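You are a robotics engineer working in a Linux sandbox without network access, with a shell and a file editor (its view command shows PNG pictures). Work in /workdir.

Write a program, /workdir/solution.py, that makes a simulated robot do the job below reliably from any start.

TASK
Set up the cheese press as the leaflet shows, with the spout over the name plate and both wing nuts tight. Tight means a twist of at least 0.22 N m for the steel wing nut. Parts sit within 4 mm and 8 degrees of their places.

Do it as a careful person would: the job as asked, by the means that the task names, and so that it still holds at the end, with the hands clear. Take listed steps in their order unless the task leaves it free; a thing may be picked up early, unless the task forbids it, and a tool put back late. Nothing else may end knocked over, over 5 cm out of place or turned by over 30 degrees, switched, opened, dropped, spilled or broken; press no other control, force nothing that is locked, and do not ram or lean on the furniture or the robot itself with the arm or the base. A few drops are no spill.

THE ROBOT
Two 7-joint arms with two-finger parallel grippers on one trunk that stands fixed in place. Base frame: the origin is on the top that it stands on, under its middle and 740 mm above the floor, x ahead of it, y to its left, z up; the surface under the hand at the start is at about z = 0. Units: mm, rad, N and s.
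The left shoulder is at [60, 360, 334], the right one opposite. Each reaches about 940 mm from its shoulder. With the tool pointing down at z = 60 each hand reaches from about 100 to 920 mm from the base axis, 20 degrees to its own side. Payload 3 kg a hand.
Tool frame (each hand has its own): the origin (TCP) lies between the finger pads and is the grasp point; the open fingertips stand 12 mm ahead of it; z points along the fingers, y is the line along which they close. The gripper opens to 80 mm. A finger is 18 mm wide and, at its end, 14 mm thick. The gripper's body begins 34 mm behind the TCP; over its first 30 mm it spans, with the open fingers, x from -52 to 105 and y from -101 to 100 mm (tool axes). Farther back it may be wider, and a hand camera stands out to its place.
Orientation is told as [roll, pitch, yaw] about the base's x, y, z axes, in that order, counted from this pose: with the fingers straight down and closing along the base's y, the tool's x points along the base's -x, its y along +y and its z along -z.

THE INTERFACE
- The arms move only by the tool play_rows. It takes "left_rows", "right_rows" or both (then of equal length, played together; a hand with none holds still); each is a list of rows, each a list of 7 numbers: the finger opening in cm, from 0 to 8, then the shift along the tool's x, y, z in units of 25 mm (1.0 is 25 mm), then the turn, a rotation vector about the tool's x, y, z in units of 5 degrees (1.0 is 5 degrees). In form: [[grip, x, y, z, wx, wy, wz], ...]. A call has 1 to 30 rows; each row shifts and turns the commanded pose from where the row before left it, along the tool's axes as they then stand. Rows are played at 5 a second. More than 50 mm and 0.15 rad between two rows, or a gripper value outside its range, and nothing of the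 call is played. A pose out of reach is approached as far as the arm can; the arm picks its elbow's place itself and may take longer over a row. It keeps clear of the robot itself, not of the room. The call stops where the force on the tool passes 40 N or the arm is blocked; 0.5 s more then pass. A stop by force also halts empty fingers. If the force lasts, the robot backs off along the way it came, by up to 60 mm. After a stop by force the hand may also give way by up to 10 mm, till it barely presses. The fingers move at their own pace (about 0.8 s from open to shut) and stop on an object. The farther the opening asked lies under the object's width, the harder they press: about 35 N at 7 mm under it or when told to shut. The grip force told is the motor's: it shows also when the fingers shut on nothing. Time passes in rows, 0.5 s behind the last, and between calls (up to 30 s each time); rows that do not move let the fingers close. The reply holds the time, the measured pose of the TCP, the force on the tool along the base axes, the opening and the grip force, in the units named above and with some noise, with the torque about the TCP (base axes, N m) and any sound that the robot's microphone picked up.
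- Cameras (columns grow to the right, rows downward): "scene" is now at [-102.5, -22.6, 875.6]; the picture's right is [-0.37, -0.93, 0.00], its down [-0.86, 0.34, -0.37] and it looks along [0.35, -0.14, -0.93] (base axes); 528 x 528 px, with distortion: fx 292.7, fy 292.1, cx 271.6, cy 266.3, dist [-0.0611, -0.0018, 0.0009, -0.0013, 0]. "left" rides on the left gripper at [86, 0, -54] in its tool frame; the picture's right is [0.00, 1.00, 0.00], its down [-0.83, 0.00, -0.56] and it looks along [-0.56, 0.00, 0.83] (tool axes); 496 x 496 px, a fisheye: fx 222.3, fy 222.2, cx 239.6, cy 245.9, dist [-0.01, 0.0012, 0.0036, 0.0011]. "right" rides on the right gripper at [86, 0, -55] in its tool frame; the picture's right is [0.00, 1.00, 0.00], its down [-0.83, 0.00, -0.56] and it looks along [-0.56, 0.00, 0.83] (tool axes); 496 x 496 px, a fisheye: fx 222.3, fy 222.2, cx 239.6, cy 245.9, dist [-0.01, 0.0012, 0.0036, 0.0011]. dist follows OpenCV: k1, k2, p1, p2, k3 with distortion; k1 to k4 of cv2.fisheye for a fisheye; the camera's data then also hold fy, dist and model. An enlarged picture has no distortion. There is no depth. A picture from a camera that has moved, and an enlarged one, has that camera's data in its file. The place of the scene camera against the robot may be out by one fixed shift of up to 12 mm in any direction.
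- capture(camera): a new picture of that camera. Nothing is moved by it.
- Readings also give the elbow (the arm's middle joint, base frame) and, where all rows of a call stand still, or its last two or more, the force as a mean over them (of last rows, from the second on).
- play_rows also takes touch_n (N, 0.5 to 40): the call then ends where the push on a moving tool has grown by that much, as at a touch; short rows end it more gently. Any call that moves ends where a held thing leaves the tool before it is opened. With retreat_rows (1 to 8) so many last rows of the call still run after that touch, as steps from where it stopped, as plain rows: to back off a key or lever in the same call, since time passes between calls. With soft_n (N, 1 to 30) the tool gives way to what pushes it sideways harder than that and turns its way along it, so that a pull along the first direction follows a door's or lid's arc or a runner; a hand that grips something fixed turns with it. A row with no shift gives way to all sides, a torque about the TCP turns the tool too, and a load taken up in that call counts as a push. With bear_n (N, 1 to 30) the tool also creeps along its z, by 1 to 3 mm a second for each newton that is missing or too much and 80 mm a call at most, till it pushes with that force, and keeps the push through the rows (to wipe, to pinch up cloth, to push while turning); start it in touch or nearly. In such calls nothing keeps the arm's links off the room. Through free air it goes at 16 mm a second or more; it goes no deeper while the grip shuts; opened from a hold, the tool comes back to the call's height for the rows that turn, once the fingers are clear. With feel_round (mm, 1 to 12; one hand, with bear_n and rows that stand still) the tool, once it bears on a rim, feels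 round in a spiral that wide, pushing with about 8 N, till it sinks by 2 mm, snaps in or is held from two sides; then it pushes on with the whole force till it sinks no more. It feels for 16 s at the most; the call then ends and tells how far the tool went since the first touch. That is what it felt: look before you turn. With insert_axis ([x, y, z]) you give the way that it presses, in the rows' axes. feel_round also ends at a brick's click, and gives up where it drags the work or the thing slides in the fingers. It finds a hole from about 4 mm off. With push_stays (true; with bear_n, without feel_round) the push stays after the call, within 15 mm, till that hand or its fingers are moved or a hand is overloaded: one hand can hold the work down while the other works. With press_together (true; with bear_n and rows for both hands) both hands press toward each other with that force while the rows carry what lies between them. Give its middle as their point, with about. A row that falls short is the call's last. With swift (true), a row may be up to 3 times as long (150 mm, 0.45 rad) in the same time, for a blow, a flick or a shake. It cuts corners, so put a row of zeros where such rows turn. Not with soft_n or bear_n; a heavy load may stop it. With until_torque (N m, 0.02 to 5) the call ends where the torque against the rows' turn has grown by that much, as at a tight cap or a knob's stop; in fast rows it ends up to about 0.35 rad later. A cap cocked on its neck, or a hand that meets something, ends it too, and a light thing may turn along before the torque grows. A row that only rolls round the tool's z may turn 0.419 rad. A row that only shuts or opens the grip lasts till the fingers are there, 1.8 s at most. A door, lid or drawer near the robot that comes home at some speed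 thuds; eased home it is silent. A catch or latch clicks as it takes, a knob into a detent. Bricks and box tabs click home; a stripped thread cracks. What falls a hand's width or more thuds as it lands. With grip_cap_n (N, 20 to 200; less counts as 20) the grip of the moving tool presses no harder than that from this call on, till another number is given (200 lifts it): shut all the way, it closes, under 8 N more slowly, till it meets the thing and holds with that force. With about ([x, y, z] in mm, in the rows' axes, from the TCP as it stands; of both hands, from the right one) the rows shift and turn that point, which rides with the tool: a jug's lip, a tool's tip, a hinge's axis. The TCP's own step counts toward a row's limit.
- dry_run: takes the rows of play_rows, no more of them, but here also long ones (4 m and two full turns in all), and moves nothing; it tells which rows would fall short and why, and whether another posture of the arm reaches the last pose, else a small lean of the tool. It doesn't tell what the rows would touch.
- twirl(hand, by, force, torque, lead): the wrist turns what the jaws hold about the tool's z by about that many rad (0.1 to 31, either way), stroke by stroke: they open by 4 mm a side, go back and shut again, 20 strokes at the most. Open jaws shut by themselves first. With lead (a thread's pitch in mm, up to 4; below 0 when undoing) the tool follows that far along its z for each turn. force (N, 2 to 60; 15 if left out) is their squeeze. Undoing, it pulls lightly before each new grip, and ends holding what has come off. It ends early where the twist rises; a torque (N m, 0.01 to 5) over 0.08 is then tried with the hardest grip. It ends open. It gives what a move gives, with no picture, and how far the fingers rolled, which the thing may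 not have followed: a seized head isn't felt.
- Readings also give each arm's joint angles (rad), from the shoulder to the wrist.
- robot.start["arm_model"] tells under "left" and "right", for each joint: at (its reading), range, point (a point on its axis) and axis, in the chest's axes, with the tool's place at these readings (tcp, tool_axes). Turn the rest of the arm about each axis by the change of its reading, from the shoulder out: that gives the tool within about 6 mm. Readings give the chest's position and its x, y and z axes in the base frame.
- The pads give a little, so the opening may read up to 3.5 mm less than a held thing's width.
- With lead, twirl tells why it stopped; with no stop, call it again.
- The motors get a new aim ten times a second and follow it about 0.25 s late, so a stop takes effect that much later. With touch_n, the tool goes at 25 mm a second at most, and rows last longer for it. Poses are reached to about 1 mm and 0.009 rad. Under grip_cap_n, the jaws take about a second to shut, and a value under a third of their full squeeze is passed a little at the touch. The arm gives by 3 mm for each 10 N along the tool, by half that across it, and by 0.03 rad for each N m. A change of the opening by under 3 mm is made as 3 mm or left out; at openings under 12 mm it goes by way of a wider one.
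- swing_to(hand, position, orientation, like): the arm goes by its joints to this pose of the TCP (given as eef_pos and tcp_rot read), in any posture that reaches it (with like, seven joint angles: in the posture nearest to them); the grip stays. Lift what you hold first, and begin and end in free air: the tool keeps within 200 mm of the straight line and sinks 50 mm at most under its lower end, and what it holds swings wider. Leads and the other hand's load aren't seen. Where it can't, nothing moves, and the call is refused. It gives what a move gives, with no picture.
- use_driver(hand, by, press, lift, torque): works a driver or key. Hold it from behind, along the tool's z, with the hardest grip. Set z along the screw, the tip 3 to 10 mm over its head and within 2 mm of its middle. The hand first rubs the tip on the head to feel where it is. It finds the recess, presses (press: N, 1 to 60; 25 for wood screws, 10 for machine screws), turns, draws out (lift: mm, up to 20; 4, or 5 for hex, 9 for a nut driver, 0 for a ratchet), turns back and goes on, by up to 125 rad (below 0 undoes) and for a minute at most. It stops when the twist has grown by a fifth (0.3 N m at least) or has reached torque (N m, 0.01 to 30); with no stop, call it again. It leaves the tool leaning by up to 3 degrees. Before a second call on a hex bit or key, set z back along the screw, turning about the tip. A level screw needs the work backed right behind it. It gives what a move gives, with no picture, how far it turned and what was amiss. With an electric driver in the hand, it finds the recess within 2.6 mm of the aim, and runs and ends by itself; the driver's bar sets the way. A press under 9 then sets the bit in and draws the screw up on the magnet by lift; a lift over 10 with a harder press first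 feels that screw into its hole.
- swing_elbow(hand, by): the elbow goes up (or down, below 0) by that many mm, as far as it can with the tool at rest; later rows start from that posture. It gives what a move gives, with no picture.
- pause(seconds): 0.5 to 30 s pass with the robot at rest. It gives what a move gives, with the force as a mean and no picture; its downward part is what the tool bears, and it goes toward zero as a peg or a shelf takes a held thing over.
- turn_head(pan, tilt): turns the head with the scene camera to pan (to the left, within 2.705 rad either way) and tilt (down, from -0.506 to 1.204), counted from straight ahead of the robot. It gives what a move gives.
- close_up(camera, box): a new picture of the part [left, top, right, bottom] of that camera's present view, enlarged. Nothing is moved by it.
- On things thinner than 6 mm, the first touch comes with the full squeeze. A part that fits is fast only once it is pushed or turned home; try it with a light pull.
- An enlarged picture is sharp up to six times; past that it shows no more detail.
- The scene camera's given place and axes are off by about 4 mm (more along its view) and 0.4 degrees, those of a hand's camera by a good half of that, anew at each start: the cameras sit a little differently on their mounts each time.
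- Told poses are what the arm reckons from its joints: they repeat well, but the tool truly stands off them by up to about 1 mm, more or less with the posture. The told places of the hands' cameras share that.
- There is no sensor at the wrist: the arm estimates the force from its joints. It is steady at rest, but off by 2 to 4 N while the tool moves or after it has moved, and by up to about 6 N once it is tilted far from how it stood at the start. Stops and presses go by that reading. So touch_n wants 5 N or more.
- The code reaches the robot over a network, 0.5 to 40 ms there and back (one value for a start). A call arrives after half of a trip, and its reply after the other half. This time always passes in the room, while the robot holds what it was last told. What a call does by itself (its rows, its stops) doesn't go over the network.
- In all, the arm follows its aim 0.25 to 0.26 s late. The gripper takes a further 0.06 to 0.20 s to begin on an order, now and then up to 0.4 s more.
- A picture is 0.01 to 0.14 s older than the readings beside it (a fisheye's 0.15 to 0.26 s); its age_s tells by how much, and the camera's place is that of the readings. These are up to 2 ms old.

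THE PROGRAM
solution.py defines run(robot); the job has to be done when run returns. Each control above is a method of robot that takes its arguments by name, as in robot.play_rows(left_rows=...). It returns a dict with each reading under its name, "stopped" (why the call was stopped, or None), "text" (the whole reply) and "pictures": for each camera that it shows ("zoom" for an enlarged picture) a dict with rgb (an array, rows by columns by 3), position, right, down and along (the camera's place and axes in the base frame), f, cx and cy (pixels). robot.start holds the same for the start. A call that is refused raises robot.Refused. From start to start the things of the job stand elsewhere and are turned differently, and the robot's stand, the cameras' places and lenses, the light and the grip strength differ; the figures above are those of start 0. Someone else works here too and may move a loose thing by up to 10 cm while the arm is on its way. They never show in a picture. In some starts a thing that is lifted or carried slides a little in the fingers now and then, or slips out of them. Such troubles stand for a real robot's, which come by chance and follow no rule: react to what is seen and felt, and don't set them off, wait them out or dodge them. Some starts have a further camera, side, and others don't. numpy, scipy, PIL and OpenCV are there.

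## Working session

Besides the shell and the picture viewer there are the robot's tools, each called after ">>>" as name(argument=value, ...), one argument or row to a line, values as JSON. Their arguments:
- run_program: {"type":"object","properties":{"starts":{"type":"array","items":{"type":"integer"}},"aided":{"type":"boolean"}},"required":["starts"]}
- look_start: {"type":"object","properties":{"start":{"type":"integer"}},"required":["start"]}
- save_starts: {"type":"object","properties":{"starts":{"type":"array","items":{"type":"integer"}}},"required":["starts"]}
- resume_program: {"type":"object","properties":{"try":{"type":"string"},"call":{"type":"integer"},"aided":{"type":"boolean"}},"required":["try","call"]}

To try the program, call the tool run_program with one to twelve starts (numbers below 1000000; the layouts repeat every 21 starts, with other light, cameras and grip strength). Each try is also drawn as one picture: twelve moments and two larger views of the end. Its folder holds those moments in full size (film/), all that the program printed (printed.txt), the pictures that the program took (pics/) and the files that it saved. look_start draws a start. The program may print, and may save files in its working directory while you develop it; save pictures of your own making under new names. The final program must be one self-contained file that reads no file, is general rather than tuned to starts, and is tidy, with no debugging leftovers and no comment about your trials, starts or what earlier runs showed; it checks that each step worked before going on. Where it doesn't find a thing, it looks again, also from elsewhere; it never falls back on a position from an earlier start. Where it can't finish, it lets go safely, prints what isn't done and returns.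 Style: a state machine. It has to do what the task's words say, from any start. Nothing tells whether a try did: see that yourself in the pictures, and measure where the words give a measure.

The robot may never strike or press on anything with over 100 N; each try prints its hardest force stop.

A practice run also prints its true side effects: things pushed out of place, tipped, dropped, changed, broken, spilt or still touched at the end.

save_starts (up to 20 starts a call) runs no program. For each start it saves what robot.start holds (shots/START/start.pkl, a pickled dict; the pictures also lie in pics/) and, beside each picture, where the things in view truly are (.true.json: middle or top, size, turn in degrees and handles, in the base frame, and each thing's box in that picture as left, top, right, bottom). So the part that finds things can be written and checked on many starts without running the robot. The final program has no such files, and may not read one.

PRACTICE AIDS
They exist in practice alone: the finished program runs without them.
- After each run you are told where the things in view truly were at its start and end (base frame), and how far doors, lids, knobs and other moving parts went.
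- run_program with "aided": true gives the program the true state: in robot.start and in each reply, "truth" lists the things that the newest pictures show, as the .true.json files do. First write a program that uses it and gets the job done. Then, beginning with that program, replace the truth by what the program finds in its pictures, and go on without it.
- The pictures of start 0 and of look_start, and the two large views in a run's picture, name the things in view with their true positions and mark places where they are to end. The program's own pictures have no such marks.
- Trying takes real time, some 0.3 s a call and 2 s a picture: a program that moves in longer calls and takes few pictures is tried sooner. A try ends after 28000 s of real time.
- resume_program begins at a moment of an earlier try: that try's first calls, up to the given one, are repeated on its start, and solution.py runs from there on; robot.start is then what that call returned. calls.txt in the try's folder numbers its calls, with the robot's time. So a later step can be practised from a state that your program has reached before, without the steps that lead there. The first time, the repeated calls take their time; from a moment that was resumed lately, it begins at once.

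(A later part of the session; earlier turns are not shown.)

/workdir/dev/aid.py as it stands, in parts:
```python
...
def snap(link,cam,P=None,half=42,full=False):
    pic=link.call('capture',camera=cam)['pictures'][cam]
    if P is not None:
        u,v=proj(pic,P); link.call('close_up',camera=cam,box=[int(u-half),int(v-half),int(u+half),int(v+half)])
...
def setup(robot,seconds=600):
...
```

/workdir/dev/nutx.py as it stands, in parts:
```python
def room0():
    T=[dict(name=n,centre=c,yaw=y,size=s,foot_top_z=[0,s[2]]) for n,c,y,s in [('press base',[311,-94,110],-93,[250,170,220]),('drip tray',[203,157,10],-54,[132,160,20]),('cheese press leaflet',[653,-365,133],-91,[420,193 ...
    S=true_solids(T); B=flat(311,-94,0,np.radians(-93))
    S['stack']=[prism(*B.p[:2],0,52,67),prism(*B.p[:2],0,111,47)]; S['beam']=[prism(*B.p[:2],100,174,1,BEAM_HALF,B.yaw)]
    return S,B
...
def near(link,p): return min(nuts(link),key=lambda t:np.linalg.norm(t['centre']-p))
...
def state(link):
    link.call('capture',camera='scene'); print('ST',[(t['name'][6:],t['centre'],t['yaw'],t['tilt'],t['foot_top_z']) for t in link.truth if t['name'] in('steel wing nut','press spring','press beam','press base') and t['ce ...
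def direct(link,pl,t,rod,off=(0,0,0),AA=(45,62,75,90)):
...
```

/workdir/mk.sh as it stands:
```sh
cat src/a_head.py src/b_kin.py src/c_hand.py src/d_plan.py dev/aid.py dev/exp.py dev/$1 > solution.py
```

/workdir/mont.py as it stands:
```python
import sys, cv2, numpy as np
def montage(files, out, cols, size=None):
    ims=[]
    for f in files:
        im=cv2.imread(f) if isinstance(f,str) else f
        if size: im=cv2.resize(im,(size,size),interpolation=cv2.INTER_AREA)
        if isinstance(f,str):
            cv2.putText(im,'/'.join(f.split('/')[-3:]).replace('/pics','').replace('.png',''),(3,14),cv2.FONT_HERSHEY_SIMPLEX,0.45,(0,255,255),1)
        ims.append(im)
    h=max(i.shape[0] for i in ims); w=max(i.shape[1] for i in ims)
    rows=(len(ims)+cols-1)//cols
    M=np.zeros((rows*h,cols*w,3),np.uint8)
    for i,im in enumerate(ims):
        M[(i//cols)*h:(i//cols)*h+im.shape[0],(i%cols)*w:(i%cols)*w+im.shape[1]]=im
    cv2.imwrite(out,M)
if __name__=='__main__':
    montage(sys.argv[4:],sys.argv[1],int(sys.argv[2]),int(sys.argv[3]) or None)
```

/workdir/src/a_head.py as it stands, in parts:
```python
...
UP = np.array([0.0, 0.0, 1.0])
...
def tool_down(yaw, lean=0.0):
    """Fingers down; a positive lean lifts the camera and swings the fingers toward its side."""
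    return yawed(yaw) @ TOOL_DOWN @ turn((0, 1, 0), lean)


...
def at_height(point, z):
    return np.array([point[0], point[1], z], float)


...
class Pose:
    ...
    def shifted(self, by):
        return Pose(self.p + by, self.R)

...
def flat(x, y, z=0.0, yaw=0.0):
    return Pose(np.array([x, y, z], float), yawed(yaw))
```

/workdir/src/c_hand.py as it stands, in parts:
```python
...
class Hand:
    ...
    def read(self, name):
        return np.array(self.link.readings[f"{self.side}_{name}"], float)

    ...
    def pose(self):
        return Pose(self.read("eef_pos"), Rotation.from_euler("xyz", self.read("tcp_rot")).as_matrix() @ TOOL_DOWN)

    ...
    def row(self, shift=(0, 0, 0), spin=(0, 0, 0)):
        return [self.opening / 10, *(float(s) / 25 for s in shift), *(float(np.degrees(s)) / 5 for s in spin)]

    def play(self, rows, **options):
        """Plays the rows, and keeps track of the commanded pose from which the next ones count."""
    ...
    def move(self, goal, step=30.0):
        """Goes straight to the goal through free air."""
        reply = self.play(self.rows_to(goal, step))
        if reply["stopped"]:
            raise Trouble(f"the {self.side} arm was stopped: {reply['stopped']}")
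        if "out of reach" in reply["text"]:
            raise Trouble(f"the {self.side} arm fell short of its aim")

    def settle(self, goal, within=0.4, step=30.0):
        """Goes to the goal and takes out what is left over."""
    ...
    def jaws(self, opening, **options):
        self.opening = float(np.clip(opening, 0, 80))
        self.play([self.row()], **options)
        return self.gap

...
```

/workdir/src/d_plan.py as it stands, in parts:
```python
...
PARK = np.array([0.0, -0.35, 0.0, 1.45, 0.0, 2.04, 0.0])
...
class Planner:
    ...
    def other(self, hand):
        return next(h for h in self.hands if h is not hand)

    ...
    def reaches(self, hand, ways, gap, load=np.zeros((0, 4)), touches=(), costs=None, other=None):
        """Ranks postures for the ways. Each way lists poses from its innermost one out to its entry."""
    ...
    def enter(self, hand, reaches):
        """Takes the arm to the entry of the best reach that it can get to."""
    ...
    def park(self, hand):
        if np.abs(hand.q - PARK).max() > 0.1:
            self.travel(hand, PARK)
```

```bash
cd /workdir; d=$(ls -d runs/* | tail -1); echo $d; grep -E '^[^ S]|feel_r' $d/printed.txt | cut -c1-400; tail -1 $d/calls.txt; python mont.py pics/m1.png 6 260 $(ls $d/pics/*_zoom.png | tail -6)
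```

```text
runs/023_start0
{'name': 'steel wing nut', 'centre': [307.0, 75.0, 8.0], 'size': [42.0, 17.0, 23.0], 'yaw': -17.0, 'tilt': 90, 'foot_top_z': [-6.0, 22.0]}
Traceback (most recent call last):
ValueError: min() iterable argument is empty
243 282.3 s capturels: cannot access 'runs/023_start0/pics/*_zoom.png': No such file or directory
Traceback (most recent call last):
  File "/workdir/mont.py", line 17, in <module>
    montage(sys.argv[4:],sys.argv[1],int(sys.argv[2]),int(sys.argv[3]) or None)
    ~~~~~~~^^^^^^^^^^^^^^^^^^^^^^^^^^^^^^^^^^^^^^^^^^^^^^^^^^^^^^^^^^^^^^^^^^^^
  File "/workdir/mont.py", line 10, in montage
    h=max(i.shape[0] for i in ims); w=max(i.shape[1] for i in ims)
ValueError: max() iterable argument is empty
```

View /workdir/pics/m1.png

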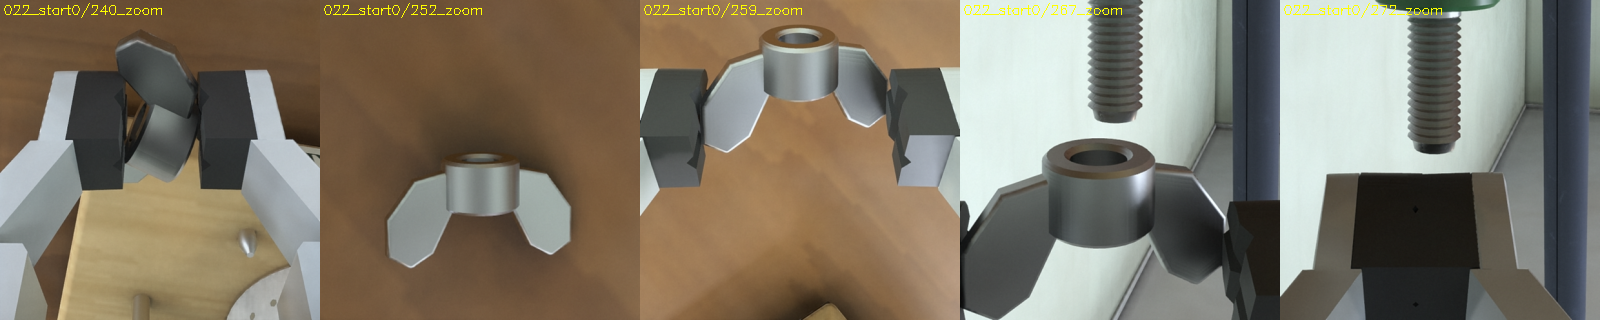

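```bash
cd /workdir; sed -n '197,222p' runs/022_start0/calls.txt | tr '\n' ';'; cat dev/nutx.py - > dev/e8.py <<'E'
def run(robot):
    link,L,R,pl=setup(robot); pl.solids,B=room0(); snap(link,'left'); t=near(link,np.array([480,141,8])); print(t)
    print('YAW',direct(link,pl,t,B@flat(-88,0),(0,2.8,0),(62,)))
    pl.park(L); pl.park(R); state(link)
E
sh mk.sh e8.py
```

```text
197 232.0 s swing_to;198 234.2 s play_rows;199 236.5 s swing_to;200 238.4 s swing_to;201 239.7 s play_rows;202 240.9 s play_rows;203 242.0 s play_rows;204 243.9 s play_rows;205 243.9 s capture;206 243.9 s close_up;207 246.0 s swing_to;208 247.6 s swing_to;209 248.8 s play_rows;210 250.7 s play_rows;211 251.8 s play_rows;212 253.1 s play_rows;213 253.1 s capture;214 254.4 s play_rows;215 256.6 s swing_to;216 256.6 s capture;217 256.6 s close_up;218 257.9 s play_rows;219 258.6 s play_rows;220 259.7 s play_rows;221 260.9 s play_rows;222 262.8 s play_rows;
```

>>> resume_program(
  try="022_start0",
  call=213,
  aided=true,
)

```text
start 0: the program ran to its end; ended at 291 s after 37 calls; force stops 0; side effects: none; picture: runs/024_start0/film.png
truly, at the start (base frame, mm): press base middle [311.0, -94.0, 110.0], turned -93.0 degrees; drip tray middle [141.0, 159.0, 10.0], turned -54.0 degrees; curd hoop middle [522.0, -27.0, 38.0], turned 119.0 degrees; follower disc middle [173.0, -608.0, 18.0], turned -178.0 degrees; pusher block middle [327.0, 158.0, 26.0], turned -165.0 degrees; press beam middle [407.0, -448.0, 11.0], turned 57.0 degrees; press spring middle [288.0, -387.0, 16.0], turned 48.0 degrees; press spring middle [215.0, -255.0, 16.0], turned 158.0 degrees; steel wing nut middle [142.0, -194.0, 9.0], turned -22.0 degrees; steel wing nut middle [261.0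, -504.0, 9.0], turned 119.0 degrees; cheese press leaflet middle [653.0, -365.0, 133.0], turned -91.0 degrees; canning jar middle [690.0, 280.0, 84.0], turned -76.0 degrees; canning jar middle [620.0, -730.0, 63.0], turned -104.0 degrees; canning jar middle [680.0, 400.0, 63.0], turned -90.0 degrees
truly, at the end (base frame, mm): press base middle [311.0, -93.0, 110.0], turned -92.0 degrees; drip tray middle [203.0, 157.0, 10.0], turned -54.0 degrees; curd hoop middle [311.0, -93.0, 70.0], turned 88.0 degrees; follower disc middle [311.0, -92.0, 98.0], turned 147.0 degrees; pusher block middle [310.0, -92.0, 118.0], turned 178.0 degrees; press beam middle [311.0, -92.0, 155.0], turned -92.0 degrees; press spring middle [313.0, -5.0, 182.0], turned -19.0 degrees; press spring middle [307.0, -181.0, 182.0], turned -152.0 degrees; steel wing nut middle [314.0, -5.0, 220.0], turned 163.0 degrees; steel wing nut middle [308.0, -181.0, 221.0], turned -120.0 degrees

  #27 play_ l t278.6 p[322.5, -5.5, 238.6] r[0.005, -1.084, 2.821] F[-1.0, -2.4, 0.6] T[-0.14, 0.04, -0.48] g39.6/35 {'touch_n': 5} ["stopped in row 4 (left hand): the force on the tool changed by as much as was asked; the commanded pose now lies on the row's line, as far along as the tool got"]  
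contact [315.64  -3.3  221.12] [315.61  -6.12 209.  ]
  #28 play_ l t282.6 p[329.6, -9.1, 230.1] r[0.009, -1.077, 2.824] F[6.4, -12.1, 2.7] T[-0.2, 0.06, -0.3] g3.4/35 {'bear_n': 6, 'feel_round': 5, 'insert_axis': [0.8838360596610964, -0.002338974112905401, 0.4677909242843922]} ['the left tool went since the first touch: [6.8, -3.5, -8.3]', 'stopped in row 3 (left hand): the held thing left the tool; the commanded pose is now the measured one']  
felt [322.83  -7.01 212.57]
ST [('base', [311.0, -93.0, 110.0], -92.0, 0, [0.0, 220.0]), ('beam', [311.0, -92.0, 155.0], -92.0, 0, [144.0, 166.0]), ('spring', [313.0, -5.0, 182.0], -19.0, 0, [166.0, 198.0]), ('spring', [307.0, -181.0, 182.0], -152.0, 0, [166.0, 198.0]), ('wing nut', [314.0, -5.0, 220.0], 162.0, 0, [209.0, 232.0]), ('wing nut', [308.0, -181.0, 221.0], -120.0, 0, [209.0, 232.0])]
  #32 play_ l t284.4 p[329.5, -9.0, 230.0] r[0.006, -1.077, 2.825] F[-0.8, -1.0, -1.3] T[-0.15, 0.12, -0.31] g56.0/0    
  #33 play_ l t285.6 p[318.5, -5.4, 269.9] r[-0.014, -1.084, 2.834] F[-1.6, -1.6, -2.4] T[-0.09, 0.29, -0.49] g56.0/0    
ST [('base', [311.0, -93.0, 110.0], -92.0, 0, [0.0, 220.0]), ('beam', [311.0, -92.0, 155.0], -92.0, 0, [144.0, 166.0]), ('spring', [313.0, -5.0, 182.0], -19.0, 0, [166.0, 198.0]), ('spring', [307.0, -181.0, 182.0], -152.0, 0, [166.0, 198.0]), ('wing nut', [314.0, -5.0, 220.0], 163.0, 0, [209.0, 232.0]), ('wing nut', [308.0, -181.0, 221.0], -120.0, 0, [209.0, 232.0])]
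YAW -1.8849555921538768
  #35 swing l t287.1 p[318.9, -5.4, 330.0] r[-0.016, -1.082, 2.838] F[-0.9, -1.1, -0.6] T[-0.2, 0.1, -0.38] g56.0/0   qerr 0.02 [ 0.68  0.32  0.07  1.75  0.42  2.07 -2.69]
  #36 swing l t291.4 p[422.1, 359.5, 700.1] r[0.002, -0.002, 0.003] F[0.5, -0.1, -1.0] T[0.09, 0.19, -0.18] g56.0/0   qerr 0.01 [ 0.01 -0.35 -0.01  1.45 -0.    2.04  0.01]
ST [('base', [311.0, -93.0, 110.0], -92.0, 0, [0.0, 220.0]), ('beam', [311.0, -92.0, 155.0], -92.0, 0, [144.0, 166.0]), ('spring', [313.0, -5.0, 182.0], -19.0, 0, [166.0, 198.0]), ('spring', [307.0, -181.0, 182.0], -152.0, 0, [166.0, 198.0]), ('wing nut', [314.0, -5.0, 220.0], 163.0, 0, [209.0, 232.0]), ('wing nut', [308.0, -181.0, 221.0], -120.0, 0, [209.0, 232.0])]
```

```bash
cd /workdir; d=$(ls -d runs/* | tail -1); echo $d; grep -E '^[^ S]|feel_r' $d/printed.txt | cut -c1-400; tail -1 $d/calls.txt; python mont.py pics/m1.png 5 320 $(ls $d/pics/*_zoom.png | tail -5)
```

```text
runs/024_start0
{'name': 'steel wing nut', 'centre': [480.0, 141.0, 8.0], 'size': [42.0, 17.0, 23.0], 'yaw': -40.0, 'tilt': 90, 'foot_top_z': [-6.0, 22.0]}
== left 1.4466843829963196 [ 0.    7.17 17.49] [[ 0.    1.   -0.  ]
{'name': 'steel wing nut', 'centre': [480.0, 141.0, 8.0], 'size': [42.0, 17.0, 23.0], 'yaw': -40.0, 'tilt': 90, 'foot_top_z': [-6.0, 22.0]}
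levelled {'name': 'steel wing nut', 'centre': [482.0, 141.0, 8.0], 'size': [42.0, 17.0, 23.0], 'yaw': -40.0, 'tilt': 90, 'foot_top_z': [-6.0, 22.0]}
{'name': 'steel wing nut', 'centre': [480.0, 142.0, 98.0], 'size': [42.0, 17.0, 23.0], 'yaw': -41.0, 'tilt': 90, 'foot_top_z': [83.0, 112.0]} 39.6
{'name': 'steel wing nut', 'centre': [315.0, -4.0, 236.0], 'size': [42.0, 17.0, 23.0], 'yaw': -126.0, 'tilt': 1, 'foot_top_z': [224.0, 248.0]}
contact [315.64  -3.3  221.12] [315.61  -6.12 209.  ]
  #28 play_ l t282.6 p[329.6, -9.1, 230.1] r[0.009, -1.077, 2.824] F[6.4, -12.1, 2.7] T[-0.2, 0.06, -0.3] g3.4/35 {'bear_n': 6, 'feel_round': 5, 'insert_axis': [0.8838360596610964, -0.002338974112905401, 0.4677909242843922]} ['the left tool went since the first touch: [6.8, -3.5, -8.3]', 'stopped in row 3 (left hand): the held thing left the tool; the commanded pose is now the measured one']  
felt [322.83  -7.01 212.57]
YAW -1.8849555921538768
250 291.4 s capture
```

View /workdir/pics/m1.png

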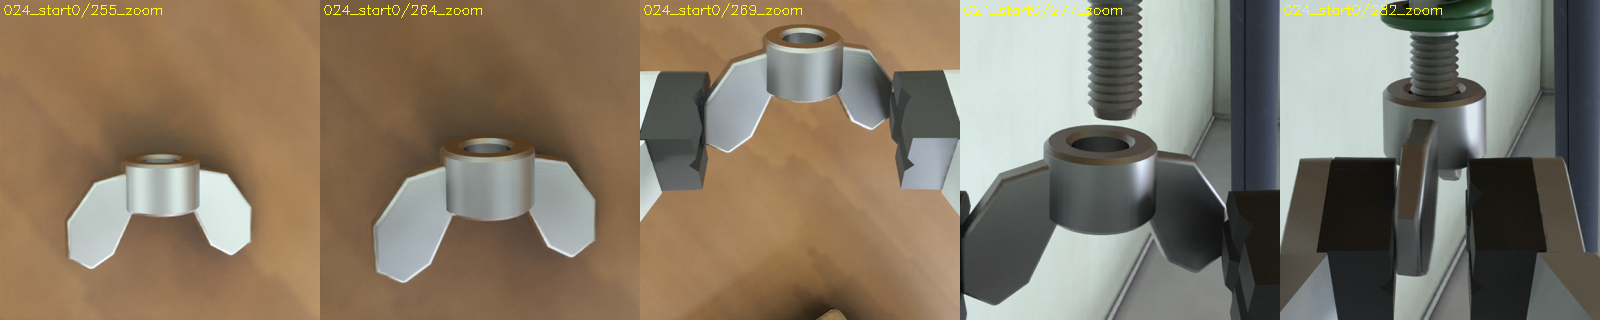

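```bash
cd /workdir; cat >> dev/nutx.py <<'E'
def engage(link,pl,p,yaw,hands):
    out=[]
    ways=[[Pose(at_height(p,228.5),tool_down(yaw+np.pi/2+f-k*np.pi/3)) for k in(3,2,1,0)]+[Pose(at_height(p,275),tool_down(yaw+np.pi/2+f))] for f in(0,np.pi)]
    for h in hands: out+=[(r.cost,h,r) for r in pl.reaches(h,ways,56,touches=('rods','beam'),other=PARK)]
    c,h,r=min(out,key=lambda o:o[0]); print('==',h.side,c,r.key,r.entry,r.clearance)
    pl.park(pl.other(h)); h.jaws(52); pl.enter(h,[r]); h.settle(ways[r.index][3],step=10); return h
def stroke(h,parts=1,**kw):
    h.jaws(0); z0=h.pose.p[2]; T=[h.read('wrist_torque')[2]]; y0=h.pose.yaw; g=[h.gap]; stop=None
    for k in range(parts):
        stop=h.play([h.row(spin=(0,0,np.pi/8))]*(8//parts),**kw)['stopped']; T.append(h.read('wrist_torque')[2]); g.append(h.gap)
        if stop: break
    print('STROKE',h.side,'z %.1f %.1f'%(z0,h.pose.p[2]),'T',np.array(T),'turned %.2f'%((y0-h.pose.yaw+.3)%(2*np.pi)-.3),'gap',g,'F',h.read('wrist_force'),h.q,stop and stop[:60])
    return stop
def back(h):
    h.opening=52; h.play([h.row()]+[h.row(spin=(0,0,-np.pi/8))]*8+[h.row((0,0,.625))])
E
cat dev/nutx.py - > dev/e8.py <<'E'
def run(robot):
    link,L,R,pl=setup(robot); pl.solids,B=room0()
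    h=engage(link,pl,[307.6,-181,0],np.radians(-120),[R])
    for k in range(16):
        stroke(h,1 if k>2 else 2,**({'until_torque':.3} if k>5 else {})) and print('stop'); back(h)
    state(link); h.move(h.aim.shifted(UP*50))
    h=engage(link,pl,[314.2,-5,0],np.radians(163),[L])
    for k in range(16):
        stroke(h,1,**({'until_torque':.15} if k==5 else {})) and print('stop'); back(h)
    state(link)
E
sh mk.sh e8.py
```

```text
(no output)
```

>>> resume_program(
  try="024_start0",
  call=250,
  aided=true,
)

```text
start 0: the program crashed; ended at 423 s after 65 calls; force stops 1, the hardest at 43 N; side effects: sk press nut0 is still touched; picture: runs/025_start0/film.png
truly, at the start (base frame, mm): press base middle [311.0, -94.0, 110.0], turned -93.0 degrees; drip tray middle [141.0, 159.0, 10.0], turned -54.0 degrees; curd hoop middle [522.0, -27.0, 38.0], turned 119.0 degrees; follower disc middle [173.0, -608.0, 18.0], turned -178.0 degrees; pusher block middle [327.0, 158.0, 26.0], turned -165.0 degrees; press beam middle [407.0, -448.0, 11.0], turned 57.0 degrees; press spring middle [288.0, -387.0, 16.0], turned 48.0 degrees; press spring middle [215.0, -255.0, 16.0], turned 158.0 degrees; steel wing nut middle [142.0, -194.0, 9.0], turned -22.0 degrees; steel wing nut middle [261.0, -504.0, 9.0], turned 119.0 degrees; cheese press leaflet middle [653.0, -365.0, 133.0], turned -91.0 degrees; canning jar middle [690.0, 280.0, 84.0], turned -76.0 degrees; canning jar middle [620.0, -730.0, 63.0], turned -104.0 degrees; canning jar middle [680.0, 400.0, 63.0], turned -90.0 degrees
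truly, at the end (base frame, mm): press base middle [315.0, -100.0, 110.0], turned -96.0 degrees; drip tray middle [203.0, 157.0, 10.0], turned -54.0 degrees; curd hoop middle [315.0, -101.0, 70.0], turned 85.0 degrees; follower disc middle [315.0, -100.0, 98.0], turned 143.0 degrees; pusher block middle [315.0, -100.0, 118.0], turned 174.0 degrees; press beam middle [315.0, -100.0, 155.0], turned -96.0 degrees; press spring middle [323.0, -13.0, 182.0], turned -22.0 degrees; press spring middle [306.0, -188.0, 182.0], turned -156.0 degrees; steel wing nut middle [323.0, -13.0, 220.0], turned 154.0 degrees; steel wing nut middle [306.0, -188.0, 213.0], turned -114.0 degrees
.0]), ('wing nut', [323.0, -13.0, 220.0], 159.0, 0, [209.0, 232.0]), ('wing nut', [306.0, -188.0, 213.0], -114.0, 0, [202.0, 225.0])]
  #59 play_ r t408.0 p[310.5, -175.5, 272.9] r[0.0, -0.016, -1.04] F[-1.4, -1.1, 0.4] T[0.12, -0.04, -0.09] g52.0/0    
== left 5.020435542642467 [ 0.19 -0.21  0.78  2.53  0.21  0.77 -1.06] [-0.22 -0.56  1.13  2.45  0.59  1.03  1.79] 5.5024261474609375
  #60 swing r t410.2 p[310.4, -175.7, 333.1] r[0.0, -0.016, -1.04] F[-1.1, 0.0, 1.5] T[-0.04, 0.04, 0.11] g52.0/0   qerr 0.02 [ 2.02 -1.57 -0.92  2.64 -0.99  1.88 -3.64]
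  #61 swing r t413.3 p[352.5, -384.7, 591.2] r[0.009, 0.08, 2.351] F[-0.8, -0.2, 1.3] T[0.11, 0.04, -0.04] g52.0/0   qerr 0.01 [ 1.   -0.95 -0.46  2.04 -0.49  1.96 -1.82]
  #62 swing r t416.5 p[422.6, -360.5, 699.9] r[0.003, 0.002, 0.002] F[-1.3, 1.0, 1.7] T[-0.03, 0.08, 0.25] g52.0/0   qerr 0.00 [-0.   -0.35 -0.    1.45  0.    2.04 -0.  ]
  #63 play_ l t417.7 p[422.5, 360.1, 699.8] r[0.002, -0.002, 0.002] F[-0.3, -0.7, 0.1] T[0.08, 0.15, -0.08] g52.0/0    
  #64 swing l t420.8 p[314.0, -4.6, 275.0] r[0.002, 0.004, 1.274] F[1.3, 0.7, -0.3] T[-0.11, 0.29, -0.1] g52.0/0   qerr 0.03 [-0.25 -0.59  1.15  2.45  0.62  1.05  1.76]
  #65 play_ l t422.6 p[315.4, -6.0, 242.8] r[-0.028, 0.011, 1.274] F[1.0, 1.2, 2.0] T[-0.19, -0.08, 0.0] g52.2/1  ['stops so far: 1, the hardest at 43 N', 'stopped in row 6 (left hand): the force on the tool passed its limit at 43 N (the readings are from after the stop); the commanded pose is now the measured one']  
Traceback (most recent call last):
  File "solution.py", line 715, in run
    h=engage(link,pl,[314.2,-5,0],np.radians(163),[L])
  File "solution.py", line 699, in engage
    pl.park(pl.other(h)); h.jaws(52); pl.enter(h,[r]); h.settle(ways[r.index][3],step=10); return h
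                                                       ~~~~~~~~^^^^^^^^^^^^^^^^^^^^^^^^^^
  File "solution.py", line 342, in settle
    self.move(goal, step)
    ~~~~~~~~~^^^^^^^^^^^^
  File "solution.py", line 336, in move
    raise Trouble(f"the {self.side} arm was stopped: {reply['stopped']}")
<run_path>.Trouble: the left arm was stopped: stopped in row 6 (left hand): the force on the tool passed its limit at 43 N (the readings are from after the stop); the commanded pose is now the measured one
```

```bash
cd /workdir; d=$(ls -d runs/* | tail -1); echo $d; grep -E '^[^ ]' $d/printed.txt | cut -c1-230; tail -1 $d/calls.txt
```

```text
runs/025_start0
== right 3.265404010120113 [ 1.48 -0.96 -0.95  2.89 -0.84  1.11  1.78] [ 1.82 -1.46 -1.04  2.77 -1.03  1.64 -1.12] 16.258529663085938
STROKE right z 229.4 228.9 T [ 0.07 -0.02  0.15] turned 3.15 gap [41.2, 41.2, 41.2] F [-1.6  5.3  3. ] [ 1.39 -0.87 -0.87  2.9  -0.74  1.04  1.71] None
STROKE right z 228.5 228.0 T [-0.08 -0.12  0.2 ] turned 3.14 gap [41.2, 41.2, 41.2] F [0.6 5.5 3. ] [ 1.4  -0.88 -0.87  2.9  -0.75  1.04  1.7 ] None
STROKE right z 228.2 227.5 T [-0.19  0.15  0.09] turned 3.14 gap [41.2, 41.2, 41.2] F [-1.9  0.6  1.6] [ 1.4  -0.88 -0.88  2.9  -0.76  1.04  1.71] None
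STROKE right z 227.3 226.6 T [0.21 0.11] turned 3.14 gap [41.2, 41.2] F [-1.3  0.1  3. ] [ 1.41 -0.89 -0.89  2.9  -0.76  1.04  1.72] None
STROKE right z 226.9 226.4 T [0.01 0.04] turned 3.15 gap [41.2, 41.2] F [-1.4 -1.6  2.7] [ 1.41 -0.89 -0.9   2.9  -0.77  1.04  1.73] None
STROKE right z 226.0 225.6 T [0.08 0.03] turned 3.14 gap [41.2, 41.2] F [ 0.6 -0.4  0.9] [ 1.42 -0.89 -0.9   2.9  -0.78  1.05  1.73] None
STROKE right z 225.6 225.1 T [-0.06 -0.04] turned 3.14 gap [41.2, 41.2] F [ 0.1 -0.2  1.6] [ 1.42 -0.9  -0.91  2.9  -0.79  1.05  1.73] None
STROKE right z 225.1 224.8 T [-0.14  0.03] turned 1.30 gap [41.2, 41.2] F [-1.1 -0.1  2.7] [ 1.65 -1.19 -1.11  2.87 -1.03  1.32  0.07] stopped in row 4 (right hand): the torque grew by the amount
stop
STROKE right z 224.0 223.4 T [0.1  0.24] turned 3.15 gap [41.2, 41.2] F [-0.9 -0.5 -0.7] [ 1.52 -0.99 -1.    2.89 -0.89  1.13 -0.03] None
STROKE right z 223.5 222.9 T [ 0.1  -0.05] turned 3.14 gap [41.2, 41.2] F [-1.2  0.3  2.4] [ 1.5  -0.96 -0.99  2.9  -0.87  1.11 -0.05] None
STROKE right z 222.9 222.3 T [ 0.09 -0.01] turned 3.14 gap [41.2, 41.2] F [-0.7 -0.8  2. ] [ 1.5  -0.97 -0.99  2.9  -0.88  1.11 -0.04] None
STROKE right z 222.9 222.4 T [0.29 0.21] turned 3.14 gap [41.2, 41.2] F [-0.4 -1.3  0.8] [ 1.51 -0.98 -1.    2.89 -0.89  1.13 -0.04] None
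STROKE right z 222.2 222.2 T [-0.23  0.05] turned 0.09 gap [41.2, 41.2] F [-2.5 -0.5  1.9] [ 1.78 -1.45 -1.2   2.85 -1.19  1.56 -2.87] stopped in row 2 (right hand): the torque grew by the amount
stop
STROKE right z 222.9 222.5 T [0.07 0.29] turned 1.55 gap [15.0, 14.8] F [-1.  -1.2  0.6] [ 1.74 -1.34 -1.17  2.85 -1.13  1.46 -2.21] stopped in row 5 (right hand): the torque grew by the amount
stop
STROKE right z 222.5 222.7 T [-0.03  0.  ] turned 0.64 gap [14.8, 14.8] F [-1.5  0.5  1. ] [ 1.79 -1.45 -1.2   2.84 -1.19  1.56 -3.08] stopped in row 3 (right hand): the torque grew by the amount
stop
STROKE right z 223.3 223.2 T [ 0.03 -0.08] turned 0.94 gap [25.4, 12.0] F [1.1 7.  1.1] [ 1.8  -1.4  -1.2   2.83 -1.17  1.52 -2.79] stopped in row 4 (right hand): the torque grew by the amount
stop
ST [('base', [315.0, -100.0, 110.0], -96.0, 0, [0.0, 220.0]), ('beam', [315.0, -100.0, 155.0], -96.0, 0, [144.0, 166.0]), ('spring', [323.0, -13.0, 182.0], -22.0, 0, [166.0, 198.0]), ('spring', [306.0, -188.0, 182.0], -156.0, 0, [
== left 5.020435542642467 [ 0.19 -0.21  0.78  2.53  0.21  0.77 -1.06] [-0.22 -0.56  1.13  2.45  0.59  1.03  1.79] 5.5024261474609375
Traceback (most recent call last):
<run_path>.Trouble: the left arm was stopped: stopped in row 6 (left hand): the force on the tool passed its limit at 43 N (the readings are from after the stop); the commanded pose is now the measured one
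315 422.6 s play_rows
```

```bash
cd /workdir; ls; ls src dev runs; wc -l src/* dev/*; cat mk.sh last.sh
```

```text
dev
last.sh
lay.py
mk.sh
mont.py
pics
runs
shots
solution.py
src
start0
summ.py
dev:
aid.py
an1.py
an2.py
e1.py
e2.py
e3.py
e4.py
e5.py
e7.py
e8.py
exp.py
feas.py
feas2.py
feas3.py
k1.py
k2.py
kin0.py
nutx.py
pv.py
x0.py

runs:
002_start0
003_start0
004_start0
005_start0
006_start0
007_start0
008_start0
009_start0
010_start0
011_start0
012_start0
013_start0
014_start0
015_start0
016_start0
017_start0
018_start0
019_start0
020_start0
021_start0
022_start0
023_start0
024_start0
025_start0

src:
a_head.py
b_kin.py
c_hand.py
d_plan.py
  106 src/a_head.py
  153 src/b_kin.py
  108 src/c_hand.py
  185 src/d_plan.py
   60 dev/aid.py
   11 dev/an1.py
   18 dev/an2.py
   36 dev/e1.py
   30 dev/e2.py
   24 dev/e3.py
   14 dev/e4.py
   25 dev/e5.py
   34 dev/e7.py
   76 dev/e8.py
   30 dev/exp.py
   51 dev/feas.py
   17 dev/feas2.py
   16 dev/feas3.py
   18 dev/k1.py
   14 dev/k2.py
   41 dev/kin0.py
   66 dev/nutx.py
   36 dev/pv.py
   66 dev/x0.py
 1235 total
cat src/a_head.py src/b_kin.py src/c_hand.py src/d_plan.py dev/aid.py dev/exp.py dev/$1 > solution.py
d=$(ls -d /workdir/runs/* | tail -1); echo $d; cut -c1-${1:-330} $d/printed.txt; ls $d/pics/*.png | xargs -n1 basename | tr '\n' ' '
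```

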